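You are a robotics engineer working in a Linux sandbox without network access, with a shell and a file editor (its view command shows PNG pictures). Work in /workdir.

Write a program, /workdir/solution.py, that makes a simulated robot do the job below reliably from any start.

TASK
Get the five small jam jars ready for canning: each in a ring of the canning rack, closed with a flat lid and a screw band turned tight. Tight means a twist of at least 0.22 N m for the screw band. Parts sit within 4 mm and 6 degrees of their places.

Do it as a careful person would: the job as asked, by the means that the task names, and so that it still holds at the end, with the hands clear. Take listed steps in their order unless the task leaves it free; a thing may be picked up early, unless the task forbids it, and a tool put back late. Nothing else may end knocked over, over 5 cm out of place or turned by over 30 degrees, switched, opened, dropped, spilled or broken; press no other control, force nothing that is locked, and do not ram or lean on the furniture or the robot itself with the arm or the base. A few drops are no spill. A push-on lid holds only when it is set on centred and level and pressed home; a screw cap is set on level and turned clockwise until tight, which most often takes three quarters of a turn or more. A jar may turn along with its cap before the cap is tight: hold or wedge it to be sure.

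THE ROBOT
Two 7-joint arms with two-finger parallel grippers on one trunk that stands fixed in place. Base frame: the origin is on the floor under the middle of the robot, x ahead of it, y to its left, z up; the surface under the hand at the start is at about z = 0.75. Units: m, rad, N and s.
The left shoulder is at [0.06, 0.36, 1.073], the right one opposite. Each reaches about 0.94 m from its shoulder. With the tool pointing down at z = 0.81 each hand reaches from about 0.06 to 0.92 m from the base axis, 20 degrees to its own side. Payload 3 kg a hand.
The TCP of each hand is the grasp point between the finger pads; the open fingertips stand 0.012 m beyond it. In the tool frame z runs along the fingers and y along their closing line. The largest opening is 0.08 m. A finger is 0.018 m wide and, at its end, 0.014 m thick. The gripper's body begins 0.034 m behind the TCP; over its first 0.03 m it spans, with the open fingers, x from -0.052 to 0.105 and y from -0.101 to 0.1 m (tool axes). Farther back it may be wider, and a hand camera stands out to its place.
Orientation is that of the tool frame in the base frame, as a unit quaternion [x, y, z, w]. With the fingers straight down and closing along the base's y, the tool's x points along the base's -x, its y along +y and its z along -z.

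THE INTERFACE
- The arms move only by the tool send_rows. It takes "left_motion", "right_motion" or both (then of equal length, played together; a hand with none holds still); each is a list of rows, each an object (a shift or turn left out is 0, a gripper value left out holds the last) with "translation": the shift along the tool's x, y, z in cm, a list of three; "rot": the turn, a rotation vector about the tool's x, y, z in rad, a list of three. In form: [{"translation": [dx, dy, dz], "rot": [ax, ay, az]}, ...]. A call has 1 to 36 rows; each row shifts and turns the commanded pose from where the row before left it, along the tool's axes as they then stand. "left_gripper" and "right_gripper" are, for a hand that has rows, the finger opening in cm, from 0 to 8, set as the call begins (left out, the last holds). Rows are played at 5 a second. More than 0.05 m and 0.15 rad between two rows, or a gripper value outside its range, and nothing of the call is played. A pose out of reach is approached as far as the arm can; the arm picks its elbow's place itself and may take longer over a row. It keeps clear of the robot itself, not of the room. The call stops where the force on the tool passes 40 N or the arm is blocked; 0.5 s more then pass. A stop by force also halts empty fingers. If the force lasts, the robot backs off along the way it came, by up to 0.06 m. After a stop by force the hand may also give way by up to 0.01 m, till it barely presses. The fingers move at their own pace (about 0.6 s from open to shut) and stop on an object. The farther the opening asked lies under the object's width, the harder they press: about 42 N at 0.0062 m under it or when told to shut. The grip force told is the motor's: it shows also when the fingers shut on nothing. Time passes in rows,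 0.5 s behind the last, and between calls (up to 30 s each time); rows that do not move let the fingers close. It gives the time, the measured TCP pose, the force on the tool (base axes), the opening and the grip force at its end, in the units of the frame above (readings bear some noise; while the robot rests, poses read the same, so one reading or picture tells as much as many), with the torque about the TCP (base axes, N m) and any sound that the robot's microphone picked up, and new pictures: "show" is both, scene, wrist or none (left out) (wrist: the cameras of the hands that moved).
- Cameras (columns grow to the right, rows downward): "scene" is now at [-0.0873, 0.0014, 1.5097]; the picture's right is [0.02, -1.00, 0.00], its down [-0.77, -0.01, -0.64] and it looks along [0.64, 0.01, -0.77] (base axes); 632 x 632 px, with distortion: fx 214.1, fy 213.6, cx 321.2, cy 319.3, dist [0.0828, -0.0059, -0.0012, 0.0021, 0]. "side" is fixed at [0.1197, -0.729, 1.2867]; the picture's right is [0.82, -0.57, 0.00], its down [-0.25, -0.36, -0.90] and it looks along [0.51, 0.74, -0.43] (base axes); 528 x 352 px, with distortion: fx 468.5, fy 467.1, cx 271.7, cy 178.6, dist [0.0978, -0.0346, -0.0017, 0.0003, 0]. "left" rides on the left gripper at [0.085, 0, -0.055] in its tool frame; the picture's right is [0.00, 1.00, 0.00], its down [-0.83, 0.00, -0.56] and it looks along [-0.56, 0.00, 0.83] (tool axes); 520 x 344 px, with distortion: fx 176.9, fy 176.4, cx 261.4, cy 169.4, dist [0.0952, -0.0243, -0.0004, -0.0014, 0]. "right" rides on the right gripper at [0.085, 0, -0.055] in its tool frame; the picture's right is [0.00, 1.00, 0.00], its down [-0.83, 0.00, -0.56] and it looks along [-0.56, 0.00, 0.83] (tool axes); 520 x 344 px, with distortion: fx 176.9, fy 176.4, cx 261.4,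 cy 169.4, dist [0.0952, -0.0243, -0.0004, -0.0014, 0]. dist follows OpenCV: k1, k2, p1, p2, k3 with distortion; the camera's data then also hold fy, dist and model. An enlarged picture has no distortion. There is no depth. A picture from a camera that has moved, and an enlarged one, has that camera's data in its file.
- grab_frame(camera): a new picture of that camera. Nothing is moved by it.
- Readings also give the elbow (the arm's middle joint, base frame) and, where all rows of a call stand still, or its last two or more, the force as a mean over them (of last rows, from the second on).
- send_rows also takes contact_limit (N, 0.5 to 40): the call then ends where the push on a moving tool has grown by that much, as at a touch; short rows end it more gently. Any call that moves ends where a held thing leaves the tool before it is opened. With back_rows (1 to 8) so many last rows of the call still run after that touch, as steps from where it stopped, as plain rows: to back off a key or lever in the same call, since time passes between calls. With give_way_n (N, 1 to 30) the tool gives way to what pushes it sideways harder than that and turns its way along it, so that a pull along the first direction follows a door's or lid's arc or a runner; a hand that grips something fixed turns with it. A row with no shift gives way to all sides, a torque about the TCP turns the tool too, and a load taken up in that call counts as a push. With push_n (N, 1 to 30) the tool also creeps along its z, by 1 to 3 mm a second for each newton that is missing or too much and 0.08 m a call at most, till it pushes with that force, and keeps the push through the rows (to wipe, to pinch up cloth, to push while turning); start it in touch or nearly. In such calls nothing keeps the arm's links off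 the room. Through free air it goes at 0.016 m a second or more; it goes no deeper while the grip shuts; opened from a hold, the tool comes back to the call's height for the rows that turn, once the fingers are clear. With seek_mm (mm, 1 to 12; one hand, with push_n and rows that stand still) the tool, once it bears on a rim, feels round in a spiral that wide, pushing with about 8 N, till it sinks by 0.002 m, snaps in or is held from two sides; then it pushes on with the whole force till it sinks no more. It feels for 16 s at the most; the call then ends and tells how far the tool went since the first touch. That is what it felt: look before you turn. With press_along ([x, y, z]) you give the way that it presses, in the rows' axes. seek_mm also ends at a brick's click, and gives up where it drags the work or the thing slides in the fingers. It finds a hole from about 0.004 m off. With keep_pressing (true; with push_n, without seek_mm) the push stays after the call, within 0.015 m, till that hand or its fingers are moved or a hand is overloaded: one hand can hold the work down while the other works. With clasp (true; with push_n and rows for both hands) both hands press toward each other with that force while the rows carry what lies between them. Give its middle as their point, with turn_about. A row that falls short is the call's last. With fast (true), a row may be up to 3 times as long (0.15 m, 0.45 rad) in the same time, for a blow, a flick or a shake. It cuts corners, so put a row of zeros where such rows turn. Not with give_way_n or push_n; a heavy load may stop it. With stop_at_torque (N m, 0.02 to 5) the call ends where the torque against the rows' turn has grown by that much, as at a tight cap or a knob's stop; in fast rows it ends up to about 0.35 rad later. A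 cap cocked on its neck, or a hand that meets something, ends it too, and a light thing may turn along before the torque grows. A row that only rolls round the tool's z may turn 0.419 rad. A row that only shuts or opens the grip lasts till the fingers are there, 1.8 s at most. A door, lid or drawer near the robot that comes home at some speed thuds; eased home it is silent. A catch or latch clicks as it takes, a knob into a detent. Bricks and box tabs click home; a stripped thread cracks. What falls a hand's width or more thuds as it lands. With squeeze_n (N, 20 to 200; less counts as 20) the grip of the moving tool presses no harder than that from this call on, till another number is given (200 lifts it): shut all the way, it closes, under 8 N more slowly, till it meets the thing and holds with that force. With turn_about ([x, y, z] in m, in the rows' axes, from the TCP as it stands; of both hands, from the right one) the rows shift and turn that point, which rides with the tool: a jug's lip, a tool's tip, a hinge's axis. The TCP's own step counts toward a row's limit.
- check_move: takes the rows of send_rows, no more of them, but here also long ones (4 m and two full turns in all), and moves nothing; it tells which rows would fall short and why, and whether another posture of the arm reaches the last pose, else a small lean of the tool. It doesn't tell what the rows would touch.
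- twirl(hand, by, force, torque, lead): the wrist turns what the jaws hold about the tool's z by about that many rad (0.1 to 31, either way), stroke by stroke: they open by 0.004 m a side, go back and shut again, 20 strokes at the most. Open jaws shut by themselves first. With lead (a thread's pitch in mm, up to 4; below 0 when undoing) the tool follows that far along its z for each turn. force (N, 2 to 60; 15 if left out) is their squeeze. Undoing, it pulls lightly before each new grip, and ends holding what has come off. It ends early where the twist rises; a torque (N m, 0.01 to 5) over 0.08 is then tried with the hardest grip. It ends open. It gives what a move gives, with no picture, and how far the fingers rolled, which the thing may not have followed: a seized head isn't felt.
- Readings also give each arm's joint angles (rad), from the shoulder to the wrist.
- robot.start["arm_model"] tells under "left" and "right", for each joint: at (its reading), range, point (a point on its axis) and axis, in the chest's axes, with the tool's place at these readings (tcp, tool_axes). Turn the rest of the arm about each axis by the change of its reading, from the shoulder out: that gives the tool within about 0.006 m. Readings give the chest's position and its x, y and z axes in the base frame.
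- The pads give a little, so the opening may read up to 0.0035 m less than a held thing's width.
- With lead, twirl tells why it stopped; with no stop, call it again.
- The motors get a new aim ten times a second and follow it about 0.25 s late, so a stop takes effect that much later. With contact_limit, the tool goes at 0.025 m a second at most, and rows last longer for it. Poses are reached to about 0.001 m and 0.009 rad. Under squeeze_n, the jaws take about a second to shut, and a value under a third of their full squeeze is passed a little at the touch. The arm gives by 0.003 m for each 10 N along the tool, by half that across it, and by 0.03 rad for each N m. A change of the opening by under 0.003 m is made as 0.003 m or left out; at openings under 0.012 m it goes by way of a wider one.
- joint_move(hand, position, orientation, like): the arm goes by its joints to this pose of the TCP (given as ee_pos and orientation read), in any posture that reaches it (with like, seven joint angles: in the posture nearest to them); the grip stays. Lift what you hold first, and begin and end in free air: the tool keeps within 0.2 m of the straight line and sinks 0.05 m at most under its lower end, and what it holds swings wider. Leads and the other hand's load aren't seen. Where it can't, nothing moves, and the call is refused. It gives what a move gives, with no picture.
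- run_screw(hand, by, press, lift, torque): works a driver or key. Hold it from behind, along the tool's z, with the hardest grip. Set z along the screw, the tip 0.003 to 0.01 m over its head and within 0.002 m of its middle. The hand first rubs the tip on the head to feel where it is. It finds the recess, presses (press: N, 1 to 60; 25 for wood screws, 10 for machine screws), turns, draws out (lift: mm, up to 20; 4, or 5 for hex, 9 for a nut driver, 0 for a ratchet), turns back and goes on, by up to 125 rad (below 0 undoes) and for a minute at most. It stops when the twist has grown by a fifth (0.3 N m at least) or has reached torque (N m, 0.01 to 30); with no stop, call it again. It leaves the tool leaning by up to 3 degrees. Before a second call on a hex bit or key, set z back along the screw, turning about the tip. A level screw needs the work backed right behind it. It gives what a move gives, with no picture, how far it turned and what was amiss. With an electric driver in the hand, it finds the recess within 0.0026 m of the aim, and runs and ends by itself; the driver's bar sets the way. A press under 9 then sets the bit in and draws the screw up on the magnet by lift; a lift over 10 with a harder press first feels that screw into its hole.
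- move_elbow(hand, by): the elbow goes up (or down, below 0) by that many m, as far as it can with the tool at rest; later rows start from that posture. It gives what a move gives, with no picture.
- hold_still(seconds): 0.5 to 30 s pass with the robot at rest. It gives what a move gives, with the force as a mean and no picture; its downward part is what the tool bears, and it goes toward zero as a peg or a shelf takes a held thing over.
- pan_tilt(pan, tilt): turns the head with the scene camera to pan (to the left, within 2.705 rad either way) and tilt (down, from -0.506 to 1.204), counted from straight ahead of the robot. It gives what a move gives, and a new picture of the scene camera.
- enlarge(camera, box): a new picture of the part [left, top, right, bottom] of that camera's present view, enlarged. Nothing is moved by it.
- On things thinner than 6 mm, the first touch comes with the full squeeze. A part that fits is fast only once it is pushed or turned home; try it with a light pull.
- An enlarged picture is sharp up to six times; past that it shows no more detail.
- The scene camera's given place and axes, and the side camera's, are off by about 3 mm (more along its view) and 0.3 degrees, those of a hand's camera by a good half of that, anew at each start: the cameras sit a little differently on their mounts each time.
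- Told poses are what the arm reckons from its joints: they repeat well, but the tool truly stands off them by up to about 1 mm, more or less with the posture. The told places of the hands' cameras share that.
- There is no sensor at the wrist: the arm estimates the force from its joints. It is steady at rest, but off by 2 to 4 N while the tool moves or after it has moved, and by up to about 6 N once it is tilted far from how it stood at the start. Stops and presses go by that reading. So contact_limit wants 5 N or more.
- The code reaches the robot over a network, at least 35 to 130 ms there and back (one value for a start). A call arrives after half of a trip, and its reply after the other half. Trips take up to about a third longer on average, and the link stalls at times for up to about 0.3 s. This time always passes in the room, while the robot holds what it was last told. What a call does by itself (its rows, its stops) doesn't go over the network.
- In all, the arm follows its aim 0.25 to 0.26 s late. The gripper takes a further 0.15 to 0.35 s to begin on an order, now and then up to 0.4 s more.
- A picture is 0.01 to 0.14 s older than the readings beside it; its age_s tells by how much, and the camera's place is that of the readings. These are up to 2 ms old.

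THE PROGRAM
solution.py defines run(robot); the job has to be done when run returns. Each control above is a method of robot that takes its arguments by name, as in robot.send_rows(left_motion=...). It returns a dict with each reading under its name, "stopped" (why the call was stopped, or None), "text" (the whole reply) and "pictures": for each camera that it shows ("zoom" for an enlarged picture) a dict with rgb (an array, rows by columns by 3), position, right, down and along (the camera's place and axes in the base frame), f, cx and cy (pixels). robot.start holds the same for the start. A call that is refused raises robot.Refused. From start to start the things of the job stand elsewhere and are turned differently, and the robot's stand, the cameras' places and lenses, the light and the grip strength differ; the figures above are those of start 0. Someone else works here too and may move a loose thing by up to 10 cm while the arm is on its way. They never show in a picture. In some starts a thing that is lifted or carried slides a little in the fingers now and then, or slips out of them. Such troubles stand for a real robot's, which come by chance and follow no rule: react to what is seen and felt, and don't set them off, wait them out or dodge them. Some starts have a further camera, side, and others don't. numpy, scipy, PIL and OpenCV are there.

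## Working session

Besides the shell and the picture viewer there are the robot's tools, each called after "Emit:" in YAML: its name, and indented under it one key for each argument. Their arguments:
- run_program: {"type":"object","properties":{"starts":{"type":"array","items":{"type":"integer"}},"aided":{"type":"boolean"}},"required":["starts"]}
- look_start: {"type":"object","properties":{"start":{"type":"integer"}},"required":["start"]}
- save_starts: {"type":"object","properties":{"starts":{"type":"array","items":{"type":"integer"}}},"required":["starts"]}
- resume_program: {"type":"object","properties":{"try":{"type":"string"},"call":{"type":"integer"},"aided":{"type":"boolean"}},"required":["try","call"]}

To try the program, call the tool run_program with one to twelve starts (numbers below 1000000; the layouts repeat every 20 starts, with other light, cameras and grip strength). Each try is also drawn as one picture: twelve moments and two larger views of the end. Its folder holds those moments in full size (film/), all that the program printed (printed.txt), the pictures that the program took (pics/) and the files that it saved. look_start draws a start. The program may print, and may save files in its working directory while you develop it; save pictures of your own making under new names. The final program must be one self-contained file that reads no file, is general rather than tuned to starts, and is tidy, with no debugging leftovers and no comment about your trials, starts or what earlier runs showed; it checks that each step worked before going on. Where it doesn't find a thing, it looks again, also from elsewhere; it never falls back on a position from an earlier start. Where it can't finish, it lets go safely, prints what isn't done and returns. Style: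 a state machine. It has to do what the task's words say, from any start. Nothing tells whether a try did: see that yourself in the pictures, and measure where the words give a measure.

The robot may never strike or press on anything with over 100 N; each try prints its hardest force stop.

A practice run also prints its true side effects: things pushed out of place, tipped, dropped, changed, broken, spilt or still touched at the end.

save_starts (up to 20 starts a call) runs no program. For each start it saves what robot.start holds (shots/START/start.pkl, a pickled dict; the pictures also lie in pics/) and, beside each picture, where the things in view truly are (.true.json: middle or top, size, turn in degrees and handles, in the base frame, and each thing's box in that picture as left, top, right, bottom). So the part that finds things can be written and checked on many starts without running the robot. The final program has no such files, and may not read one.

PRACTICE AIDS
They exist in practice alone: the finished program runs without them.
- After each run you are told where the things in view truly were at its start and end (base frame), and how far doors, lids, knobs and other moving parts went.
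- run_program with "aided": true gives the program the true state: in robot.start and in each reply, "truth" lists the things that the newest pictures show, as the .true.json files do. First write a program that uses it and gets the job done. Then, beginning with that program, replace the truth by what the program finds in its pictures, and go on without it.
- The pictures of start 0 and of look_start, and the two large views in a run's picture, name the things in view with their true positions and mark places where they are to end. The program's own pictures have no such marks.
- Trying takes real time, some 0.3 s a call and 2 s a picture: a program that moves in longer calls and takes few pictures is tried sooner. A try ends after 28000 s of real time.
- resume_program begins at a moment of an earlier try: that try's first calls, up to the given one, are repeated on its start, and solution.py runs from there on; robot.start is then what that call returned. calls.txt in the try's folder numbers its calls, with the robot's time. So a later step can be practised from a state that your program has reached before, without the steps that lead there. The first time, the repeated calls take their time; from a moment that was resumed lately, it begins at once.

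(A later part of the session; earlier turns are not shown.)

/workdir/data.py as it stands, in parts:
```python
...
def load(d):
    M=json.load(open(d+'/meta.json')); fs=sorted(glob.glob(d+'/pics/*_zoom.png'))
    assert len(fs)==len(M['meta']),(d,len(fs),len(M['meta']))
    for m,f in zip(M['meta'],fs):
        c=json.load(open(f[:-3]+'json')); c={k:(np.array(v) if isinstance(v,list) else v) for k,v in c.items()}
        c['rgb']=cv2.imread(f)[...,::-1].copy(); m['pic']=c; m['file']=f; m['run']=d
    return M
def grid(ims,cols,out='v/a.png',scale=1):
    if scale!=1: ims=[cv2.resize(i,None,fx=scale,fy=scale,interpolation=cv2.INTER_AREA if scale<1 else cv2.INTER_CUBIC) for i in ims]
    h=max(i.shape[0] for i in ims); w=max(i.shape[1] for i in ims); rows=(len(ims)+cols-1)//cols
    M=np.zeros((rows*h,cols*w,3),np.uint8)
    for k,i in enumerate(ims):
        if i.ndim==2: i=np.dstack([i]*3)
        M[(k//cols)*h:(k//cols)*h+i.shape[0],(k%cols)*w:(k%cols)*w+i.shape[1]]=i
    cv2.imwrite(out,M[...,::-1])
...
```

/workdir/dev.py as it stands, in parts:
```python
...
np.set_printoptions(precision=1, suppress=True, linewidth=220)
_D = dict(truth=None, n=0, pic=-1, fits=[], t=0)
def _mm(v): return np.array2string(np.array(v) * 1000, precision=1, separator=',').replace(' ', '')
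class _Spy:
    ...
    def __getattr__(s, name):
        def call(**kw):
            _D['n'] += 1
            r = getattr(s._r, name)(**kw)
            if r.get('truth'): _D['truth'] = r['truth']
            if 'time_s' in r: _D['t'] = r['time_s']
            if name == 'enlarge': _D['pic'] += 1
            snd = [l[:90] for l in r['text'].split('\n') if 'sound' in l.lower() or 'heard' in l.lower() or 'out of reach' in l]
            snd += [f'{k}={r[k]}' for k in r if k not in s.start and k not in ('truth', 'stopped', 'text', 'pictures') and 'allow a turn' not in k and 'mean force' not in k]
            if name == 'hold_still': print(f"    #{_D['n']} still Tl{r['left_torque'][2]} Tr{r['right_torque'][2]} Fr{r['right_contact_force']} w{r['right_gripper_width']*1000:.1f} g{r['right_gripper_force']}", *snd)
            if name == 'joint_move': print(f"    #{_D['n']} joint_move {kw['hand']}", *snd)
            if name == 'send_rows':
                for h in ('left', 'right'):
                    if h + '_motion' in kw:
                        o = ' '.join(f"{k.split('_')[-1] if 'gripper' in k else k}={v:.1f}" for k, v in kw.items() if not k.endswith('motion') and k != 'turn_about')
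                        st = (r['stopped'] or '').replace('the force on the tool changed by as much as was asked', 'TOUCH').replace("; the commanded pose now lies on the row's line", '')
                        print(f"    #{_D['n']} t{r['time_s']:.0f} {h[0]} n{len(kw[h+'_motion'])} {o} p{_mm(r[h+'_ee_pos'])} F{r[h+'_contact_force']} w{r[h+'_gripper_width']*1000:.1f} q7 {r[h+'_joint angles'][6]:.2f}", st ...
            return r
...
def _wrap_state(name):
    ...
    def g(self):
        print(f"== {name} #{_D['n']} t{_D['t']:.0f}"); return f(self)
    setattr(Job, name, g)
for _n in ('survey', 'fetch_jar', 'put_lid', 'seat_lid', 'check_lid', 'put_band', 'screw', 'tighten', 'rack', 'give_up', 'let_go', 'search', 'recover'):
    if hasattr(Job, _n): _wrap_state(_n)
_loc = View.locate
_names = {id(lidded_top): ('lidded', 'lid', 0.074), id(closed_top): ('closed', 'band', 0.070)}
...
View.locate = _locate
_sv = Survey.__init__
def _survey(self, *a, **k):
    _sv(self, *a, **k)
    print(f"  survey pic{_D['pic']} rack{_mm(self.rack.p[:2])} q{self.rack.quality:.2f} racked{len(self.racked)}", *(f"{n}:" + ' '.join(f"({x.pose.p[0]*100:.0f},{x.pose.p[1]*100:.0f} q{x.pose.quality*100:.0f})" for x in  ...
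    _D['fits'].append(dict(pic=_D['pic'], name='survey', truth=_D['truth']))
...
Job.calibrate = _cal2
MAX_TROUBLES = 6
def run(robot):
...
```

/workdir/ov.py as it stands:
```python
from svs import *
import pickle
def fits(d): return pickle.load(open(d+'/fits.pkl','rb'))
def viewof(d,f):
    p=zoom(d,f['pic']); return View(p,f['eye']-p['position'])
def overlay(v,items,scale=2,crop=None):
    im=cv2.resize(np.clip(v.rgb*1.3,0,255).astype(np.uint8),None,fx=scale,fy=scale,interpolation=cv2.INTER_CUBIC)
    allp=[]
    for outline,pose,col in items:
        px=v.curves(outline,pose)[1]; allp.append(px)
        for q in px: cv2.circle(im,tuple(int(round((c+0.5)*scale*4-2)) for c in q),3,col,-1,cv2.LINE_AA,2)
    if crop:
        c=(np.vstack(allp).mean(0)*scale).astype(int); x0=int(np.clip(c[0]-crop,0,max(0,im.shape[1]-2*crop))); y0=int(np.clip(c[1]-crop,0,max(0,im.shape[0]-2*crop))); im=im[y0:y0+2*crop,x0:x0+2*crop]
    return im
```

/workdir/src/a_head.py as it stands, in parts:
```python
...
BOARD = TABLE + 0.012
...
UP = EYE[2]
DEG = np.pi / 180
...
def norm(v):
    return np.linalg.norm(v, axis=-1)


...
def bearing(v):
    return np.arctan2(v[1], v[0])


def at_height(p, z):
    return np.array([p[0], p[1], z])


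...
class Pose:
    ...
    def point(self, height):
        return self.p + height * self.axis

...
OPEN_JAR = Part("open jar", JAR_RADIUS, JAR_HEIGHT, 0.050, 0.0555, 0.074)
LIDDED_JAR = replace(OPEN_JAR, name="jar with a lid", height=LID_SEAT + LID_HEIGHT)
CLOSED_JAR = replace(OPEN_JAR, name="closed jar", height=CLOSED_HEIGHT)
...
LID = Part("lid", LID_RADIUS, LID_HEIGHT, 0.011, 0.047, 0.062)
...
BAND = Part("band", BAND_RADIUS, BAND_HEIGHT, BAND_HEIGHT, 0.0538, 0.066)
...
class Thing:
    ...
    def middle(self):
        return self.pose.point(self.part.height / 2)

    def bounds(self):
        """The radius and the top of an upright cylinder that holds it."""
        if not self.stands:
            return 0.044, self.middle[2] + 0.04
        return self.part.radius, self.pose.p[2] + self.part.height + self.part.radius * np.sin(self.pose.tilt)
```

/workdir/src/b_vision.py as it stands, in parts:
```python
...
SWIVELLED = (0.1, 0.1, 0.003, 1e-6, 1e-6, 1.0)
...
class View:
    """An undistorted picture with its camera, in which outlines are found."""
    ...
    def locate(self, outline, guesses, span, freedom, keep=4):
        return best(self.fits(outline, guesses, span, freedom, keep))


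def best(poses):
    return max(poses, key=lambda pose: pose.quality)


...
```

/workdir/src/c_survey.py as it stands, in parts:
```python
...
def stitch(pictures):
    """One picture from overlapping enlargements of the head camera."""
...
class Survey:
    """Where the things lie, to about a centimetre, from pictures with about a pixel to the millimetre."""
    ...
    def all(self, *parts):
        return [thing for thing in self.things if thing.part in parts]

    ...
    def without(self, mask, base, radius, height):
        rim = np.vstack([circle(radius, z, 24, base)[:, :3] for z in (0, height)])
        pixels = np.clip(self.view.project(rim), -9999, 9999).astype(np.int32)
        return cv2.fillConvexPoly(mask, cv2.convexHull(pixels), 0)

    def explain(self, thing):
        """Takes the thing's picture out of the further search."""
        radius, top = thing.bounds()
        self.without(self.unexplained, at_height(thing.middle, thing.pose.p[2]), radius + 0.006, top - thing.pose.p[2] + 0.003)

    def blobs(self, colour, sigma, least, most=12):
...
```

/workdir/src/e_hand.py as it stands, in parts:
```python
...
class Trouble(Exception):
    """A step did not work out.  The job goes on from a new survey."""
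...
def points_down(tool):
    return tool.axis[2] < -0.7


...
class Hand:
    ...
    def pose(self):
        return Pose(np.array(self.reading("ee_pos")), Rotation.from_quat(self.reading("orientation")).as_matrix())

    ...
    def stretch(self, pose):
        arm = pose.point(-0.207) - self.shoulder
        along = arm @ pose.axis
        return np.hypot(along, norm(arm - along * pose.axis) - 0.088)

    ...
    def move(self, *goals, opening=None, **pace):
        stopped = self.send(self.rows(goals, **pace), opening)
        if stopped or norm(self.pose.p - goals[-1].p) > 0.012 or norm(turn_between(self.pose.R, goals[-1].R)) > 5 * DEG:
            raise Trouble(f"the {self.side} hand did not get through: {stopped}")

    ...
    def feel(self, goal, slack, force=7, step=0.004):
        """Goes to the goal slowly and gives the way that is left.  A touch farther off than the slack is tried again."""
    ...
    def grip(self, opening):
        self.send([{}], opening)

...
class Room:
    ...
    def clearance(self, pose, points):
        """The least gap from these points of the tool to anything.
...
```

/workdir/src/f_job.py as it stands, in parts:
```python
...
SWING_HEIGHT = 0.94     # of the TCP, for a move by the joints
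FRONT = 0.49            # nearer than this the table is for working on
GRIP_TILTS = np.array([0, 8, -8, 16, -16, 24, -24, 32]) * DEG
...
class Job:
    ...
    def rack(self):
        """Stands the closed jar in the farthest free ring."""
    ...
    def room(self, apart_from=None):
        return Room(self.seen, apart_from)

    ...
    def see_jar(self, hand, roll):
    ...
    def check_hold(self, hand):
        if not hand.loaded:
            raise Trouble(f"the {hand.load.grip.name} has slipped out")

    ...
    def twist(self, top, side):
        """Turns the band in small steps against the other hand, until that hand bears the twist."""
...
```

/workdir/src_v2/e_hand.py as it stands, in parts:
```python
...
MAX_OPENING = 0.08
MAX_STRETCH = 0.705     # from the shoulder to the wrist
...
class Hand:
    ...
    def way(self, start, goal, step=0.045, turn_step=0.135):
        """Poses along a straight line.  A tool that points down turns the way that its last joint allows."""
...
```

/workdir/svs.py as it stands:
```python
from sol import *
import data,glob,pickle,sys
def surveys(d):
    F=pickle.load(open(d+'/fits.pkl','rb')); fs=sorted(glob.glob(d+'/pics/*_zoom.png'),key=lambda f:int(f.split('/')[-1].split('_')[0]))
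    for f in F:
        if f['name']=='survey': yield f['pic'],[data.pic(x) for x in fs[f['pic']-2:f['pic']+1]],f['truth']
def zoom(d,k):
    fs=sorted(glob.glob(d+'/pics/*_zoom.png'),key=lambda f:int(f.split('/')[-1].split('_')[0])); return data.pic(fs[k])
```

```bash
        if self.jars_done == JARS:
            print("All five jars stand closed in the rack.")
        else:
            print(f"Not done: {JARS - self.jars_done} of the jars are not closed and in the rack.")

    def note(self, trouble):
        print("Trouble:", trouble)
        self.troubles += 1

    # ------------------------------------------------------------ states

    def survey(self):
        """Looks over the table with the head camera."""
        for hand in self.hands:
            self.park(hand)
        if self.head_lens is None:
            self.head_lens = self.robot.pan_tilt(pan=0.0, tilt=0.8)["pictures"]["scene"]
        f, cx, cy = (self.head_lens[key] for key in ("f", "cx", "cy"))
        boxes = [[int(v) for v in (cx + f * u, cy - f * 0.27, cx + f * (u + 0.6), cy + f * 0.33)] for u in (-0.8, -0.3, 0.2)]
        pictures = [self.robot.enlarge(camera="scene", box=box)["pictures"]["zoom"] for box in boxes]
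        first, self.seen = self.seen is None, Survey(View(stitch(pictures)), self.seen)
        return self.choose_jar if first else self.inspect

    def inspect(self):
        """Sees from close by which rings hold a closed jar that stands all the way down."""
        view = self.look_at(self.left, self.seen.rack.p, 0.125)
        seated = [place for place in ring_places(self.seen.rack) if stands_in_ring(view, place)]
        self.seen.things = [thing for thing in self.seen.things if not any_near(thing.middle, seated, 0.035)]
        self.seen.things += [Thing(CLOSED_JAR, Pose(p, EYE)) for p in self.seen.racked if not any_near(p, seated, 0.01)]
        self.seen.racked, self.jars_done = seated, len(seated)
        return self.finish if self.jars_done == JARS else self.choose_jar

    def choose_jar(self):
        """A jar that is begun comes first, then one that is in the way."""
        self.jar = self.choose(JAR_KINDS, lambda jar: JAR_KINDS.index(jar.part) + norm((jar.middle - [0.4, 0, 0])[:2]))
        return self.search if self.jar is None else self.fetch_jar

    def fetch_jar(self):
        """Stands the jar upright on a free spot in front of the board."""
        if not (self.jar.stands and self.good_work_spot(self.jar.pose.p)):
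            plan = self.approach(self.hands, self.jar)
            self.take(plan, self.jar)
            self.set_down(plan.hand, self.work_spot(plan.hand))
            if not self.jar.stands:
                return self.survey
        self.calibrate(self.right)
        self.see_jar(self.right, 45 * DEG)
        return {OPEN_JAR: self.take_lid, LIDDED_JAR: self.check_lid, CLOSED_JAR: self.screw}[self.jar.part]

    def take_lid(self):
        lid = self.choose([LID], lambda lid: -lid.middle[1])
        if lid is None:
            return self.search
        self.take(self.approach(self.hands if lid.middle[1] > 0.1 else [self.right], lid), lid)
        return self.put_lid if self.right.load else self.hand_over

    def put_lid(self):
        hand = self.right
        self.hover(hand, lid_top, hand.roll(hand.pose))
        seat = self.holding_at(hand, self.jar.pose.point(LID_SEAT))
        hand.move(seat.moved(0.006 * UP), step=0.02)
        hand.settle(seat.moved(0.006 * UP))
        hand.move(seat.moved(0.001 * UP), step=0.002)
        self.release(hand)
        self.jar.part = LIDDED_JAR
        return self.check_lid

    def check_lid(self):
        """A lid that sits askew is taken off and put on again."""
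        hand = self.right
        self.travel(hand, hand.upright(self.jar.pose.point(JAR_HEIGHT + 0.05), hand.roll(hand.pose)), LID.opening)
        view = hand.look(self.jar.pose.point(JAR_HEIGHT), 0.05)
        lid = Thing(LID, find_near(view, lid_top, self.jar.pose.moved(LID_SEAT * UP), 0.018))
        if lid.pose.quality < SEEN:
            raise Trouble("the lid is not on the jar")
        neck = find_neck(view, self.jar)
        if neck.quality > SURE:
            self.note_jar(neck)
        if lid.pose.tilt < 4.5 * DEG and any_near(lid.middle, [self.jar.pose.p], 0.003):
            return self.take_band
        self.note("the lid sits askew")
        self.take(self.plan([hand], LID, lid.pose, self.room(self.jar), [0.0], hand.roll(hand.pose)), lid)
        self.jar.part = OPEN_JAR
        return self.put_lid

    def take_band(self):
        band = self.choose([BAND], lambda band: band.middle[0] - 0.3 * band.middle[1])
        if band is None:
            return self.search
        plan = self.approach(self.hands if band.middle[1] > 0.1 else [self.right], band)
        self.take(plan, band)
        return self.put_band if self.right.load and not plan.tilt else self.hand_over

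    def hand_over(self):
        """Lays a lid or band down where the right hand can take it straight from above."""
        hand = self.right if self.right.load else self.left
        part = hand.load.thing.part
        self.set_down(hand, self.free_spot(hand))
        return self.take_lid if part == LID else self.take_band

    def put_band(self):
        hand = self.right
        self.hover(hand, band_top, MAX_ROLL)
        seat = self.holding_at(hand, self.jar.pose.point(BAND_SEAT))
        above = seat.moved((LID_SEAT + LID_HEIGHT + 0.003 - BAND_SEAT) * UP)
        hand.move(above, step=0.02)
        hand.settle(above)
        if hand.feel(seat, 0.01, 6, 0.002) > 0.0115:
            raise Trouble("the band does not go over the lid")
        self.jar.part = CLOSED_JAR
        self.stroke(hand, 2 * MAX_ROLL)
        return self.screw

    def screw(self):
        """Runs the band down until it sinks no more and takes the jar along."""
        hand = self.right
        for _ in range(5):
            band = self.see_band(hand, MAX_ROLL)
            angle = max(0, band.p[2] - TABLE - BAND_SEAT) * 2 * np.pi / THREAD_PITCH + 60 * DEG
            self.close_on(hand, BAND, Thing(BAND, band), hand.upright(band.point(BAND.grip_height), MAX_ROLL))
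            self.stroke(hand, min(angle, 2 * MAX_ROLL))
            if angle < 2 * MAX_ROLL:
                return self.tighten
        raise Trouble("the band does not run down")

    def tighten(self):
        """Lifts the jar by its band, holds it with the left hand and twists."""
        top, side = self.right, self.left
        roll = 125 * DEG - top.middle_yaw(self.jar.pose.p)
        self.see_band(top, roll)
        spot = self.jar.pose.p
        hold = self.side_hold(spot)
        ready = Pose(hold.point(-0.14), hold.R)
        self.travel(side, ready, MAX_OPENING)
        self.close_on(top, JAR_BY_BAND, self.jar, top.upright(self.jar.pose.point(JAR_BY_BAND.grip_height), roll))
        self.seen.things.remove(self.jar)
        top.move(top.pose.moved((hold.p[2] - 0.027 - TABLE) * UP), step=0.025)
        self.check_hold(top)
        side.move(Pose(hold.point(-0.045), hold.R))
        if side.feel(hold, 0.003, 10, 0.005) > 0.003:
            raise Trouble("the left hand met the jar")
        tight = self.twist(top, side)
        side.move(ready)
        self.set_down(top, spot)
        if not tight:
            raise Trouble("the band is not tight")
        return self.rack

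    def rack(self):
        """Stands the closed jar in the farthest free ring."""
        free = [p for p in ring_places(self.seen.rack) if not any_near(p, self.seen.racked, 0.03)]
        goal = max(free, key=lambda p: p[0] - self.missed(p))
        into = self.plan(self.hands, JAR_BY_BAND, Pose(goal, EYE), self.room(self.jar))
        hand = into.hand
        self.calibrate(hand)
        place = min(ring_places(self.see_rack(hand)), key=lambda p: norm(p - goal))
        into = self.plan([hand], JAR_BY_BAND, Pose(place, EYE), self.room(self.jar))
        self.take(self.approach([hand], self.jar, JAR_BY_BAND, [into.tilt], hand.roll(into.pose)), self.jar)
        self.carry(hand, into.pose.moved((RING_TOP + 0.008) * UP))
        self.measure_load(hand, hand.look([hand.pose.p, place], 0.045), closed_top)
        seat = self.holding_at(hand, place)
        hand.move(seat.moved((RING_TOP + 0.001) * UP))
        hand.settle(seat.moved((RING_TOP + 0.001) * UP))
        if hand.feel(seat.moved(-0.004 * UP), 0.008) > 0.012:
            raise Trouble("the jar does not go into its ring")
        self.release(hand)
        hand.move(Pose(hand.pose.point(-0.04), hand.pose.R))
        return self.survey

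    def search(self):
        """Looks for what the head camera does not show, with the hand cameras over the table."""
        self.searches += 1
        if self.searches > MAX_SEARCHES:
            return self.finish
        self.seen.things = [thing for thing in self.seen.things if self.missed(thing.middle) < 3]
        self.misses = []
        for hand in self.hands:
            for x, y in ((0.47, 0.42), (0.76, 0.42), (0.76, 0.05), (0.47, 0.05)):
                self.seen.add(self.look_at(hand, np.array([x, hand.sign * y, TABLE]), 0.15))
        return self.choose_jar

    def recover(self):
        """Frees both hands.  What they still hold goes back to where it came from."""
        for hand in sorted(self.hands, key=lambda hand: hand.load is not None):
            if hand.load is not None and hand.loaded:
                try:
                    self.carry(hand, hand.load.refuge.moved(0.02 * UP))
                except Trouble as trouble:
                    self.note(trouble)
                hand.feel(hand.pose.moved(-0.15 * UP), 0)
            hand.load = None
            if not hand.parked:
                hand.grip(hand.opening + 0.018)
                hand.send(hand.rows([Pose(hand.pose.point(-0.05 if points_down(hand.pose) else -0.1), hand.pose.R)]))
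        return self.survey if self.troubles < MAX_TROUBLES else self.finish

    def finish(self):
        for hand in self.hands:
            self.park(hand)

    # ------------------------------------------------------------ choosing

    def room(self, apart_from=None):
        return Room(self.seen, apart_from)

    def missed(self, p):
        """How often a step has failed at this place."""
        return sum(any_near(p, [miss], 0.04) for miss in self.misses)

    def choose(self, parts, cost):
        """The cheapest thing of these kinds.  One in front comes sooner, one where steps have failed later."""
        things = [thing for thing in self.seen.all(*parts) if self.missed(thing.middle) < 3]
        return min(things, key=lambda t: cost(t) + self.missed(t.middle) - 0.8 * (t.middle[0] < FRONT), default=None)

    def side_hold(self, spot):
        """The left hand's pose for holding a jar that has been lifted off this spot."""
        return Pose(at_height(spot, TABLE + 0.118), turn(-95 * DEG * UP) @ turn(-85 * DEG * EYE[1]) @ DOWN)

    def elbow_room(self, spot, apart_from=None):
        return min((norm((t.middle - spot)[:2]) - 0.11 for t in self.seen.things if t is not apart_from), default=1.0)

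    def work_room(self, spot):
        hold, points, room = self.side_hold(spot), hand_points(MAX_OPENING), self.room(self.jar)
        return min(self.elbow_room(spot, self.jar), self.seen.off_board(spot) - JAR_RADIUS,
                   *(room.clearance(Pose(hold.point(back), hold.R), points) for back in np.linspace(0, -0.14, 5)))

    def good_work_spot(self, p):
        return 0.36 < p[0] < 0.45 and -0.19 < p[1] < 0.11 and self.work_room(at_height(p, TABLE)) > 0

    def work_spot(self, hand):
        spots = [np.array([x, y, TABLE]) for x in (0.41, 0.38) for y in (-0.05, 0.0, -0.1, 0.05, -0.14, 0.09, -0.17)]
        room, points = self.room(), hand_points(MAX_OPENING)
        return max(spots, key=lambda s: min(self.work_room(s), room.clearance(self.resting(hand, s), points), 0.012))

    def free_spot(self, hand):
        ys = (-0.22, -0.3, -0.14, -0.38) if hand is self.right else (-0.18, 0.08, -0.1, 0.0)
        spots = [np.array([x, y, TABLE]) for x in (0.43, 0.37) for y in ys]
        return max(spots, key=lambda spot: min(self.elbow_room(spot), self.seen.off_board(spot) - 0.04, 0.015))

    def plan(self, hands, grip, pose, room, tilts=None, roll=None):
        """The best way for one of these hands to hold a part in this pose."""
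        if tilts is None:
            tilts = LYING_TILTS if pose.lies else GRIP_TILTS
        base, points = Pose(pose.p, swing(UP, pose.axis)), hand_points(grip.opening)
        otherwise = (0, -1.5, 1.5)[self.missed(pose.p) % 3]
        plans = []
        for hand, tilt, spin in itertools.product(hands, tilts, steps(72 if pose.lies else 36)):
            tool = base.then(grip_in_part(grip.grip_height, spin, tilt))
            stretch = max(hand.stretch(tool), hand.stretch(tool.moved(0.06 * UP)))
            if tool.axis[2] > -0.72 or stretch > MAX_STRETCH or abs(hand.roll(tool)) > MAX_ROLL:
                continue
            gap = min(room.clearance(Pose(tool.point(back), tool.R), points) for back in (0, -0.03))
            usual = hand.sign * 45 * DEG + otherwise if roll is None else roll
            cost = (max(0, 0.012 - gap) * 150 + max(0, 0.003 - gap) * 600 + max(0, stretch - EASY_STRETCH) * 30
                    + 0.4 * bool(tilt) + abs(tilt) + 1.5 * (tilt < -1) + 0.1 * abs(hand.roll(tool) - usual) + 0.5 * stretch)
            if gap > -0.008:
                plans.append(Plan(hand, grip, tool, tilt, cost))
        if not plans:
            self.misses.append(pose.p)
            raise Trouble(f"no hand gets at the {grip.name}")
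        return min(plans, key=lambda plan: plan.cost)

    # ------------------------------------------------------------ moving

    def travel(self, hand, goal, opening=None):
        """Brings an empty hand to the goal, over the top of everything."""
        if points_down(goal) and points_down(hand.pose) and (hand.parked or hand.wound_up):
            self.swing_over(hand, goal)
        start, points = hand.pose, hand_points(MAX_OPENING)
        ends = [pose.moved(max(0, OVER_ALL - pose.p[2] - (points @ pose.R[2]).min()) * UP) for pose in (start, goal)]
        if norm((goal.p - start.p)[:2]) < 0.03 and norm(turn_between(start.R, goal.R)) < 0.3:
            ends = []
        hand.move(*(end for end, pose in zip(ends, (start, goal)) if end.p[2] > pose.p[2] + 0.002), goal, opening=opening)

    def swing_over(self, hand, goal):
        start, over = (hand.within_reach(pose.moved(max(0, SWING_HEIGHT - pose.p[2]) * UP)) for pose in (hand.pose, goal))
        if hand.pose.p[2] < SWING_HEIGHT - 0.005:
            hand.move(hand.pose.moved(max(0, OVER_ALL + FINGERTIP - hand.pose.p[2]) * UP), start)
        hand.swing_to(over)

    def park(self, hand):
        if not hand.parked:
            if not points_down(hand.pose):
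                self.travel(hand, hand.home)
            self.swing_over(hand, hand.home)

    def make_way_for(self, hand):
        self.park(self.right if hand is self.left else self.left)

    def carry(self, hand, goal):
        """Brings a load to the goal as low as the things on the way allow."""
        start, room = hand.pose, self.room()
        points = np.vstack([hand_points(hand.opening), hand.load.points()])
        enough = np.clip(min(room.clearance(pose, points) for pose in (start, goal)) - 0.001, 0.005, 0.012)
        lane = [None] + [np.array([0.42, y, 0]) for y in (start.p[1], goal.p[1])]
        for rise, via in itertools.product(np.arange(0, 0.16, 0.015), lane):
            z = max(start.p[2], goal.p[2]) + rise
            stops = [Pose(at_height(pose.p, z), pose.R) for pose in (start, goal)]
            if via is not None:
                straight = hand.way(*stops)
                stops.insert(1, Pose(at_height(via, z), straight[len(straight) // 2].R))
            poses = [pose for a, b in zip(stops, stops[1:]) for pose in hand.way(a, b, step=0.02)]
            if all(room.clearance(pose, points) > enough and hand.stretch(pose) < MAX_STRETCH + 0.004 for pose in poses):
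                hand.move(*stops, goal, step=0.03)
                return self.check_hold(hand)
        raise Trouble(f"there is no free way for the {hand.load.grip.name}")

    def holding_at(self, hand, p, R=None):
        """The hand's pose that stands its load upright at p, with the least turn from R or from where it is."""
        held = Pose(p, (hand.pose.R if R is None else R) @ hand.load.in_hand.R)
        return held.upright().then(hand.load.in_hand.inverse())

    def resting(self, hand, spot):
        """The hand's pose at which its load rests on this spot."""
        tilt = hand.load.tilt
        if tilt > 45 * DEG:
            return self.holding_at(hand, spot, turn(hand.sign * 90 * DEG * UP) @ turn(tilt * EYE[1]) @ DOWN)
        if tilt < -45 * DEG:
            return Pose(spot + JAR_RADIUS * UP, turn(-hand.sign * 45 * DEG * UP) @ turn((tilt + np.pi / 2) * EYE[1]) @ DOWN)
        R = turn((hand.middle_yaw(spot) + np.clip(hand.roll(hand.pose), -2, 2)) * UP) @ turn(tilt * EYE[1]) @ DOWN
        return self.holding_at(hand, spot, R)

    # ------------------------------------------------------------ looking

    def look_at(self, hand, p, margin):
        """A picture of a wide place, from as steeply above it as the arm reaches."""
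        self.make_way_for(hand)
        outward = turn(bearing(p - hand.shoulder) * UP)
        R = outward @ turn(-15 * DEG * EYE[1]) @ DOWN
        self.travel(hand, hand.within_reach(Pose(p + outward @ [-0.09, 0, 0.28] - R @ hand.camera.p, R)), MAX_OPENING)
        return hand.look([p, p + 0.04 * UP], margin)

    def approach(self, hands, thing, grip=None, tilts=None, roll=None):
        """Goes over the thing and looks, until it shows where a hand is about to take it."""
        room = self.room(thing)
        plan = self.plan(hands, grip or thing.part, thing.pose, room, tilts, roll)
        for _ in range(4):
            hand = self.back_from(plan)
            seen = find(hand.look([thing.pose.p, thing.pose.point(thing.part.height)], 0.06), thing)
            if seen.pose.quality < SEEN or (grip and (seen.part != thing.part or seen.pose.lies)):
                self.misses.append(thing.middle)
                raise Trouble(f"the {thing.part.name} is not where it was")
            thing.part, thing.pose = seen.part, seen.pose if seen.pose.tilt > 5 * DEG else on_its_floor(seen)
            if thing.pose.lies:
                plan = self.plan(hands, thing.part, thing.pose, room)
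                self.back_from(plan)
                return plan
            how = FLAT_LID if thing.part == LID and thing.pose.p[2] < BOARD + 0.008 else grip or thing.part
            before, plan = plan, self.plan([hand], how, thing.pose, room, tilts, hand.roll(plan.pose))
            if norm(plan.pose.p - before.pose.p) < 0.015 and norm(turn_between(plan.pose.R, before.pose.R)) < 12 * DEG:
                return plan
        self.misses.append(thing.middle)
        raise Trouble(f"the {thing.part.name} does not show the same twice")

    def back_from(self, plan):
        """Brings the plan's hand to where it looks at the part from."""
        back = LOOK_BACK + max(0.0, plan.grip.height - plan.grip.grip_height)
        self.make_way_for(plan.hand)
        self.travel(plan.hand, Pose(plan.pose.point(-back), plan.pose.R), plan.grip.opening)
        return plan.hand

    def note_jar(self, seen):
        if seen.quality < SEEN:
            raise Trouble("the jar is not where it stood")
        self.jar.pose = Pose(at_height(seen.p, TABLE), EYE)

    def see_jar(self, hand, roll):
        self.travel(hand, hand.upright(self.jar.pose.point(JAR_HEIGHT + 0.05), roll), MAX_OPENING)
        view = hand.look(self.jar.pose.point(JAR_HEIGHT), 0.05)
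        jar = find_standing_jar(view, self.jar)
        if wears_band(view, jar) != (self.jar.part == CLOSED_JAR):
            jar.quality = 0.0
        self.note_jar(jar)
        return jar

    def calibrate(self, hand):
        """Finds how far the hand's camera sits off its told place, from two opposite views of the jar."""
        self.make_way_for(hand)
        if hand.camera_error is not None:
            return
        (p0, R0), (p1, R1) = ((self.see_jar(hand, roll * hand.sign).p, hand.pose.R) for roll in (90 * DEG, -90 * DEG))
        if norm(p0 - p1) > 0.014:
            raise Trouble("the jar has moved between two looks")
        self.jar.pose = Pose(at_height((p0 + p1) / 2, TABLE), EYE)
        hand.camera_error = (R0.T @ (p0 - self.jar.pose.p) + R1.T @ (p1 - self.jar.pose.p)) / 2

    def measure_load(self, hand, view, outline):
        """Measures how the load sits between the fingers."""
        seen = find_near(view, outline, hand.pose.then(hand.load.in_hand), rises=(0.0, -0.004))
        if seen.quality < SEEN:
            raise Trouble(f"the {hand.load.grip.name} has moved in the fingers")
        hand.load.in_hand = hand.pose.inverse().then(seen)

    def hover(self, hand, outline, roll):
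        """Holds the load over the jar and measures both in one picture."""
        top = self.jar.pose.point(JAR_HEIGHT)
        self.carry(hand, hand.upright(top + (0.05 + hand.load.grip.grip_height) * UP, roll))
        view = hand.look([hand.pose.point(0.005), top], 0.036)
        self.measure_load(hand, view, outline)
        self.note_jar(find_neck(view, self.jar))

    def see_band(self, hand, roll):
        """Looks at the band on the jar from above."""
        goal = hand.upright(self.jar.pose.point(CLOSED_HEIGHT + 0.035), roll)
        if norm(hand.pose.p - goal.p) < 0.06:
            hand.move(Pose(goal.p, hand.pose.R), opening=BAND.opening)
            hand.spin(roll - hand.roll(hand.pose))
        self.travel(hand, goal, BAND.opening)
        view = hand.look(self.jar.pose.point(JAR_HEIGHT), 0.05)
        band = find_near(view, band_top, self.jar.pose.moved(BAND_SEAT * UP), 0.015, (0.0, 0.005))
        band = Pose(band.point(BAND_HEIGHT / 2) - BAND_HEIGHT / 2 * UP, EYE, band.quality)
        self.note_jar(band)
        return band

    def see_rack(self, hand):
        middle = at_height(self.seen.rack.p, BOARD)
        guesses = [Pose(middle, turn(a * DEG * UP) @ self.seen.rack.R) for a in (-2, 0, 2)]
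        rack = self.look_at(hand, middle, 0.125).locate(rack_plate, guesses, 0.02, SWIVELLED)
        if rack.quality < 0.25:
            raise Trouble("the rack is not where it was")
        return rack

    # ------------------------------------------------------------ taking and putting

    def close_on(self, hand, grip, thing, tool):
        """Comes down along the tool and shuts the fingers on the thing."""
        above = Pose(tool.point(-FINGERTIP - 0.01 - max(0.0, grip.height - grip.grip_height)), tool.R)
        hand.move(above, opening=grip.opening, step=0.03)
        hand.settle(above, 0.0015)
        if hand.feel(tool, 0.003, step=0.005) > 0.003:
            self.misses.append(thing.middle)
            raise Trouble(f"the fingers met something at the {grip.name}")
        hand.settle(tool, 0.001)
        hand.grip(0)
        if not hand.holds(grip):
            self.misses.append(thing.middle)
            raise Trouble(f"the fingers did not shut on the {grip.name}")
        hand.load = Load(thing, grip, hand.pose.inverse().then(thing.pose), hand.pose)
        hand.load.in_hand.p[1] = 0.0

    def take(self, plan, thing):
        hand = plan.hand
        self.close_on(hand, plan.grip, thing, plan.pose)
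        self.seen.things = [other for other in self.seen.things if other is not thing]
        hand.move(hand.pose.moved(0.025 * UP), step=0.015)
        self.check_hold(hand)

    def check_hold(self, hand):
        if not hand.loaded:
            raise Trouble(f"the {hand.load.grip.name} has slipped out")

    def set_down(self, hand, spot):
        """Puts the load on this spot of the table.  A jar held from the side is turned upright on the way."""
        load, goal = hand.load, self.resting(hand, spot)
        if load.tilt > 45 * DEG:
            self.carry(hand, Pose(spot + 0.1 * UP, DOWN))
            hand.move(Pose(hand.pose.p, goal.R), goal.moved(0.02 * UP), step=0.025)
        else:
            self.carry(hand, goal.moved(0.02 * UP))
        load.refuge = goal
        hand.feel(goal.moved(-0.006 * UP), 0.009, 6, 0.003)
        self.check_hold(hand)
        self.release(hand)
        load.thing.pose, load.thing.stands = Pose(spot, EYE), load.tilt > -45 * DEG
        self.seen.things.append(load.thing)
        hand.move(Pose(hand.pose.point(-0.05), hand.pose.R))

    def release(self, hand):
        hand.grip(hand.load.grip.opening)
        hand.load = None

    # ------------------------------------------------------------ screwing

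    def stroke(self, hand, angle):
        """Turns the held band clockwise about its own axis, pressing it on, and lets go."""
        held, count = hand.load.in_hand, int(angle / 0.135) + 1
        rows = [{"rot": (-held.axis * angle / count).tolist()}] * count
        hand.send(rows, push_n=SCREW_PUSH, turn_about=held.point(BAND_HEIGHT / 2).tolist())
        hand.send([{"translation": [0, 0, -100 * GIVE * SCREW_PUSH]}])
        self.release(hand)

    def twist(self, top, side):
        """Turns the band in small steps against the other hand, until that hand bears the twist."""
        def torque():
            self.readings.update(self.robot.hold_still(seconds=0.5))
            return -side.reading("torque")[2]

        start = top.pose
        for _ in range(4):
            free = torque()
            side.grip(0)
            if not side.holds(OPEN_JAR):
                raise Trouble("the left hand does not hold the jar")
            for _ in range(22):
                top.spin(-2.5 * DEG)
                loaded = torque()
                if loaded - free > TWIST:
                    break
            self.check_hold(top)
            side.grip(MAX_OPENING)
            if loaded - max(free, torque()) > 0.9 * TWIST:
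                return True
            top.move(start)
        return False


def run(robot):
    Job(robot).run()
EOF
python3 - <<'EOF'
def sub(f,a,b,n=1):
    s=open(f).read(); assert s.count(a)>=1,(f,a); open(f,'w').write(s.replace(a,b,n))
sub('/workdir/src/e_hand.py','''    @property
    def parked(self):''','''    @property
    def loaded(self):
        """Whether shut fingers still have a part between them."""
        return self.opening > 0.04

    @property
    def parked(self):''')
sub('/workdir/src/a_head.py','''    def point(self, height):''','''    @property
    def lies(self):
        return self.tilt > 45 * DEG

    def point(self, height):''')
sub('/workdir/src/d_close.py','''def with_thread_start(''','''def on_its_floor(thing):
    """An upright thing's pose, with the height of what it stands on where that is plain."""
    p = thing.pose.point(thing.part.height) - thing.part.height * UP
    over = 0.009 if thing.part == CLOSED_JAR else 0.003
    return Pose(next((at_height(p, z) for z in (LID_STAND, BOARD, TABLE) if -0.003 < p[2] - z < over), p), EYE)


def with_thread_start(''')
EOF
cat ts2.py
```

```text
from svs import *
def check(s,T):
    C=lambda n:[np.array(t['centre']) for t in T if n in t['name']]
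    jars,lids,bands,rack=C('jar'),C('lid'),C('band'),C('rack')[0]
    on=lambda p,L:any(norm(p-q)<0.045 for q in L)
    want=dict(C=[],L=[],O=[],B=[b for b in bands if not on(b,jars)],l=[l for l in lids if not on(l,jars)],R=[])
    for j in jars: want['R' if on(j,bands) and abs(norm((j-rack)[:2])-0.074)<0.005 and j[2]<0.805 else 'C' if on(j,bands) else 'L' if on(j,lids) else 'O'].append(j)
    got=dict(R=[p+0.037*UP for p in s.racked],**{n:[t.middle for t in s.all(p)] for n,p in (('C', CLOSED_JAR), ('L', LIDDED_JAR), ('O', OPEN_JAR), ('B', BAND), ('l', LID))})
    out=[]
    for n in want:
        out+=[f'miss {n}{p.round(2)}' for p in want[n] if not any(norm((p-q)[:2])<0.03 for q in got[n])]
        out+=[f'false {n}{p.round(2)}' for p in got[n] if not any(norm((p-q)[:2])<0.03 for q in want[n])]
    return out
if __name__=='__main__':
  for d in sys.argv[1:]:
    known=None; ok=0
    for k,P,T in surveys(d):
        s=Survey(View(stitch(P)),known); known=s.rack; o=check(s,T)
        if o: print(d[5:],k,'rackq%.2f'%s.rack.quality,*o)
        else: ok+=1
    print(d,'ok',ok)
```

```bash
cd /workdir && python3 - <<'EOF'
def sub(f,a,b,n=1):
    s=open(f).read(); assert s.count(a)>=1,(f,a); open(f,'w').write(s.replace(a,b,n))
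f='src/f_job.py'
sub(f,"self.see_jar(self.right, 45 * DEG)","self.see_jar(self.right, -45 * DEG)")
sub(f,"for roll in (90 * DEG, -90 * DEG))","for roll in (-90 * DEG, 90 * DEG))")
sub(f,'''        hand.move(Pose(hand.pose.point(-0.04), hand.pose.R))
        return self.survey''','''        hand.move(Pose(hand.pose.point(-0.04), hand.pose.R))
        self.misses = []
        return self.survey''')
sub(f,'''        side.move(Pose(hold.point(-0.045), hold.R))
        if side.feel(hold, 0.003, 10, 0.005) > 0.003:
            raise Trouble("the left hand met the jar")
        tight = self.twist(top, side)
        side.move(ready)
''','''        try:
            side.move(Pose(hold.point(-0.045), hold.R))
            if side.feel(hold, 0.003, 10, 0.005) > 0.003:
                raise Trouble("the left hand met the jar")
            tight = self.twist(top, side)
        finally:
            side.grip(MAX_OPENING)
            side.move(ready)
''')
sub(f,"hand.pose.point(-0.05 if points_down(hand.pose) else -0.1)","hand.pose.point(-0.05)")
sub(f,'''        for rise, via in itertools.product(np.arange(0, 0.16, 0.015), lane):''','''        ways = []
        for rise, via in itertools.product(np.arange(0, 0.16, 0.015), lane):''')
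sub(f,'''            if all(room.clearance(pose, points) > enough and hand.stretch(pose) < MAX_STRETCH + 0.004 for pose in poses):
                hand.move(*stops, goal, step=0.03)
                return self.check_hold(hand)
        raise Trouble(f"there is no free way for the {hand.load.grip.name}")
''','''            if max(hand.stretch(pose) for pose in poses) < MAX_STRETCH + 0.004:
                ways.append((min(room.clearance(pose, points) for pose in poses), stops))
                if ways[-1][0] > enough:
                    break
        gap, stops = max(ways, key=lambda way: way[0], default=(-1, []))
        if gap < OVERLAP:
            raise Trouble(f"there is no free way for the {hand.load.grip.name}")
        hand.move(*stops, goal, step=0.03)
        self.check_hold(hand)
''')
sub(f,"if gap > -0.008:","if gap > OVERLAP:")
sub(f,"FRONT = 0.49 ","OVERLAP = -0.008        # a gap at which the margins around things are used up\nFRONT = 0.49 ")
sub('src/a_head.py',"return 0.044, self.middle[2] + 0.04","return 0.046, self.middle[2] + 0.05")
sub('src/c_survey.py','''        radius, top = thing.bounds()
        self.without(self.unexplained, at_height(thing.middle, thing.pose.p[2]), radius + 0.006, top - thing.pose.p[2] + 0.003)
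''','''        if thing.stands:
            self.without(self.unexplained, thing.pose.p, thing.part.radius + 0.006, thing.part.height + 0.004)
        else:
            self.without(self.unexplained, thing.middle - 0.025 * UP, 0.048, 0.05)
''')
s=open('dev.py').read()
s=s.replace("q7 {r[h+'_joint angles'][6]:.2f}\"","q{r[h+'_joint angles'][2]:.1f},{r[h+'_joint angles'][6]:.1f}\"")
s=s.replace('''print(f"    #{_D['n']} joint_move {kw['hand']}", *snd)''','''print(f"    #{_D['n']} t{r['time_s']:.0f} joint_move {kw['hand']} p{_mm(r[kw['hand']+'_ee_pos'])} q{r[kw['hand']+'_joint angles'][2]:.1f}", r['stopped'] or '', *snd)''')
s=s.replace("('survey', 'fetch_jar', 'put_lid', 'seat_lid', 'check_lid', 'put_band', 'screw', 'tighten', 'rack', 'give_up', 'let_go', 'search', 'recover')","('survey', 'inspect', 'fetch_jar', 'take_lid', 'put_lid', 'check_lid', 'take_band', 'hand_over', 'put_band', 'screw', 'tighten', 'rack', 'finish', 'search', 'recover', 'turn_over')")
s=s.replace('''        print(f"== {name} #{_D['n']} t{_D['t']:.0f}"); return f(self)''','''        print(f"== {name} #{_D['n']} t{_D['t']:.0f}"); _D['state'] = name; _D['count'][name] = _D['count'].get(name, 0) + 1
        try: return f(self)
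        except Exception as e:
            if not isinstance(e, Trouble): print(_tb.format_exc())
            raise''')
s=s.replace("fits=[], t=0)","fits=[], t=0, count={}, state='')")
a=s.index("_loc = View.locate"); b=s.index("_sv = Survey.__init__")
s=s[:a]+'''_fits = View.fits
_keys = dict(jar_mouth=('jar', .037), jar_side=('jar', .037), jar_neck=('jar', .037), closed_side=('jar', .037), lidded_top=('jar', .037), closed_top=('band', .070), lid_top=('lid', .002), band_top=('band', .0075), rack_plate=('rack', .012), band_bottom=('band', .0075), lid_bottom=('lid', .002))
def _fits2(self, outline, guesses, span, freedom, keep):
    rs = _fits(self, outline, guesses, span, freedom, keep); r = best(rs); nm = outline.__name__
    if self.rgb.shape[1] < 1000 and nm in _keys and _D['state'] != 'search':
        key, h = _keys[nm]; e = ''
        tt = [t for t in _D['truth'] or [] if key in t['name']]
        if tt:
            t = min(tt, key=lambda t: norm(r.point(h) - t['centre'])); e = f"err {_mm(r.point(h) - t['centre'])} tt{t['tilt']}"
        print(f"  fit pic{_D['pic']} {nm} q{r.quality:.2f} p{_mm(r.p)} tilt{r.tilt / DEG:.1f} {e}")
        _D['fits'].append(dict(pic=_D['pic'], eye=self.eye, name=nm, guess=(guesses[0].p, guesses[0].R), res=(r.p, r.R, r.quality), truth=_D['truth']))
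    return rs
View.fits = _fits2
def _things(self): return [f"{n}:" + ' '.join(f"({x.pose.p[0]*100:.0f},{x.pose.p[1]*100:.0f} q{x.pose.quality*100:.0f})" for x in self.all(p)) for n, p in (('C', CLOSED_JAR), ('L', LIDDED_JAR), ('O', OPEN_JAR), ('B', BAND), ('l', LID)) if self.all(p)]
_add = Survey.add
def _add2(self, view):
    _add(self, view); print(f"  add pic{_D['pic']}", *_things(self)); _D['fits'].append(dict(pic=_D['pic'], name='add', eye=view.eye, truth=_D['truth']))
Survey.add = _add2
'''+s[b:]
a=s.index("racked{len(self.racked)}\", *(f"); b=s.index("\n",a)
s=s[:a]+"racked{len(self.racked)}\", *_things(self))"+s[b:]
s=s.replace("MAX_TROUBLES = 6","MAX_TROUBLES = 8")
open('dev.py','w').write(s)
EOF
sed -i 's/known=s.rack; o=/known=s; o=/' ts2.py; cat ts1.py | head -20; ./build.sh dev.py; python3 -c "import solution"; time python3 ts2.py runs/014_start{62,64,71,72,76}
```

```text
from sol import *
import pickle,glob,time,data
def report(s,T,tag):
    out=[tag]
    for name,L in(('rack',[Thing(Part('r',0,0.024,0,0,0),s.rack)]),('jar',s.all(OPEN_JAR)),('jar',s.all(LIDDED_JAR)),('jar',s.all(CLOSED_JAR)),('band',s.all(BAND)),('lid',s.all(LID))):
        tt=[t for t in T if name in t['name']]; o=[]
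        for x in L:
            t=min(tt,key=lambda t:norm(x.middle[:2]-t['centre'][:2])); e=norm(x.middle[:2]-t['centre'][:2])*1000
            o.append('%d/%d%s'%(e,x.pose.quality*100,'t' if t['tilt'] else ''))
        if L: out.append('%s%d[%s]'%(L[0].part.name[:6],len(L),' '.join(o)))
    print(*out,len(s.racked))
if __name__=='__main__':
  for d in sorted(glob.glob('runs/009_*')):
    S=pickle.load(open(d+'/survey.pkl','rb')); t0=time.time(); s=Survey(View(stitch(S['pics']))); report(s,S['truth'],d[-2:]+' %.1fs'%(time.time()-t0))
  P=[data.pic(f'runs/010_start65/pics/{n}_zoom.png') for n in (143,144,145)]
  s=Survey(View(stitch(P))); print([(t.part.name,t.pose.p.round(3),round(t.pose.quality,2)) for t in s.things])
  data.grid([(np.dstack([s.gold,s.dark,s.steel])*255).astype(np.uint8)],1,scale=0.6)
runs/014_start62 ok 10
runs/014_start64 ok 8
runs/014_start71 ok 6
014_start72 91 rackq0.27 false C[0.71 0.04 0.8 ] false C[ 0.71 -0.05  0.8 ] false C[0.79 0.07 0.8 ] false C[ 0.79 -0.07  0.8 ] false C[ 0.84 -0.    0.8 ] miss R[ 0.78 -0.07  0.8 ] miss R[0.78 0.07 0.8 ] miss R[0.7  0.04 0.8 ] miss R[ 0.84 -0.    0.8 ] miss R[ 0.7  -0.05  0.8 ]
014_start72 99 rackq0.25 miss C[ 0.79 -0.09  0.81] miss C[ 1.01 -0.18  0.78] false C[0.71 0.04 0.8 ] false C[0.79 0.07 0.8 ] false C[ 0.84 -0.    0.8 ] false O[ 0.78 -0.08  0.81] miss R[0.78 0.07 0.8 ] miss R[0.7  0.04 0.8 ] miss R[ 0.84 -0.    0.8 ]
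014_start72 107 rackq0.26 miss C[ 0.78 -0.09  0.81] miss C[ 1.02 -0.08  0.78] miss C[ 1.01 -0.18  0.78] false C[0.79 0.07 0.8 ] false C[ 0.84 -0.    0.8 ] false O[ 0.78 -0.08  0.81] miss R[0.78 0.07 0.8 ] miss R[ 0.84 -0.    0.8 ]
014_start72 115 rackq0.36 miss C[ 0.78 -0.09  0.81] miss C[ 0.95 -0.14  0.78] miss C[ 1.02 -0.08  0.78] miss C[ 1.01 -0.18  0.78] false O[ 0.78 -0.07  0.81] false O[ 0.94 -0.14  0.78]
runs/014_start72 ok 7
014_start76 24 rackq0.45 miss C[0.76 0.03 0.82] false R[0.79 0.03 0.8 ]
014_start76 39 rackq0.41 miss C[0.76 0.03 0.82] false R[0.79 0.03 0.8 ]
014_start76 54 rackq0.36 miss C[0.76 0.03 0.82] false R[0.79 0.03 0.8 ]
014_start76 69 rackq0.35 miss C[0.76 0.03 0.82] false R[0.79 0.03 0.8 ]
014_start76 85 rackq0.31 miss C[0.76 0.03 0.82] false R[0.79 0.03 0.8 ]
runs/014_start76 ok 2
real	1m51.341s
user	1m54.362s
sys	0m1.601s
```

```bash
cd /workdir && grep -h 'survey pic' runs/014_start72/printed.txt | cut -c1-150; python3 - <<'EOF'
from ov import *
d='runs/014_start72'; known=None; ims=[]
for k,P,T in surveys(d):
    if k>91: break
    v=View(stitch(P))
    if k==91:
        s=Survey(v,known); r=s.rack
        ims.append(overlay(v,[(rack_plate,r,(0,255,0))],2,250))
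        r2=v.locate(rack_plate,[Pose(at_height(known.rack.p,BOARD),known.rack.R)],0.02,SWIVELLED); print('tracked',r2.p,r2.quality)
        ims.append(overlay(v,[(rack_plate,r2,(0,255,0))],2,250))
    known=Survey(v,known); r=known.rack; t=[t for t in T if 'rack' in t['name']][0]
    print(k,r.p.round(4),round(bearing(r.R[:,0])/DEG,1),round(r.quality,2),t['centre'],t['yaw'])
data.grid(ims,2)
EOF
```

```text
  survey pic2 rack[763.3,-2.5] q0.44 racked0 O:(63,39 q77) (67,19 q69) (78,18 q57) (68,31 q62) (84,28 q72) B:(86,-44 q40) (74,-37 q58) (79,-18 q49) (7
  survey pic19 rack[763.4,-2.3] q0.41 racked1 O:(63,39 q76) (78,18 q56) (68,31 q61) (84,28 q72) B:(86,-44 q41) (74,-37 q60) (79,-18 q48) (74,-50 q56) 
  survey pic34 rack[763.6,-2.3] q0.37 racked2 O:(63,39 q76) (68,31 q61) (84,28 q71) B:(86,-44 q41) (74,-37 q60) (74,-50 q55) l:(61,-40 q69) (61,-25 q7
  survey pic38 rack[763.8,-2.3] q0.37 racked2 O:(42,-6 q71) (63,39 q77) (84,28 q72) B:(86,-44 q39) (74,-37 q60) (74,-50 q55) l:(61,-40 q69) (61,-25 q7
  survey pic54 rack[764.1,-2.3] q0.33 racked3 O:(63,39 q77) (84,28 q72) B:(86,-44 q43) (74,-50 q56) l:(61,-40 q66) (61,-32 q75)
  survey pic69 rack[764.2,-2.3] q0.29 racked4 O:(84,28 q72) B:(86,-44 q44) l:(61,-40 q68)
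  survey pic83 rack[764.4,-2.4] q0.30 racked4 C:(41,-5 q43)
  survey pic91 rack[760.6,-2.7] q0.27 racked0 C:(71,4 q37) (71,-5 q32) (79,7 q36) (79,-7 q39) (84,-0 q41)
  survey pic99 rack[761.8,-3.1] q0.25 racked0 C:(71,4 q37) (79,7 q34) (84,-0 q42) O:(80,-8 q0)
  survey pic107 rack[761.7,-3.] q0.26 racked0 C:(79,7 q33) (84,-0 q42) O:(80,-8 q0)
  survey pic115 rack[763.2,-3.2] q0.36 racked1 O:(79,-8 q0) (95,-14 q0)
2 [ 0.7633 -0.0025  0.7655] 0.3 0.44 [0.761, -0.004, 0.774] -90.0
19 [ 0.7634 -0.0023  0.7653] 0.2 0.41 [0.761, -0.004, 0.774] -90.0
34 [ 0.7636 -0.0023  0.7651] 0.3 0.37 [0.761, -0.004, 0.774] -90.0
38 [ 0.7638 -0.0023  0.765 ] 0.2 0.37 [0.761, -0.004, 0.774] -90.0
54 [ 0.7641 -0.0023  0.7646] 0.4 0.33 [0.761, -0.004, 0.774] -90.0
69 [ 0.7642 -0.0023  0.7645] 0.3 0.29 [0.761, -0.004, 0.774] -90.0
83 [ 0.7644 -0.0024  0.7642] 0.3 0.3 [0.761, -0.004, 0.774] -90.0
tracked [ 0.76448923 -0.00222478  0.76413659] 0.24388963492218355
91 [ 0.7606 -0.0027  0.7636] 36.8 0.27 [0.761, -0.004, 0.774] -90.0
```

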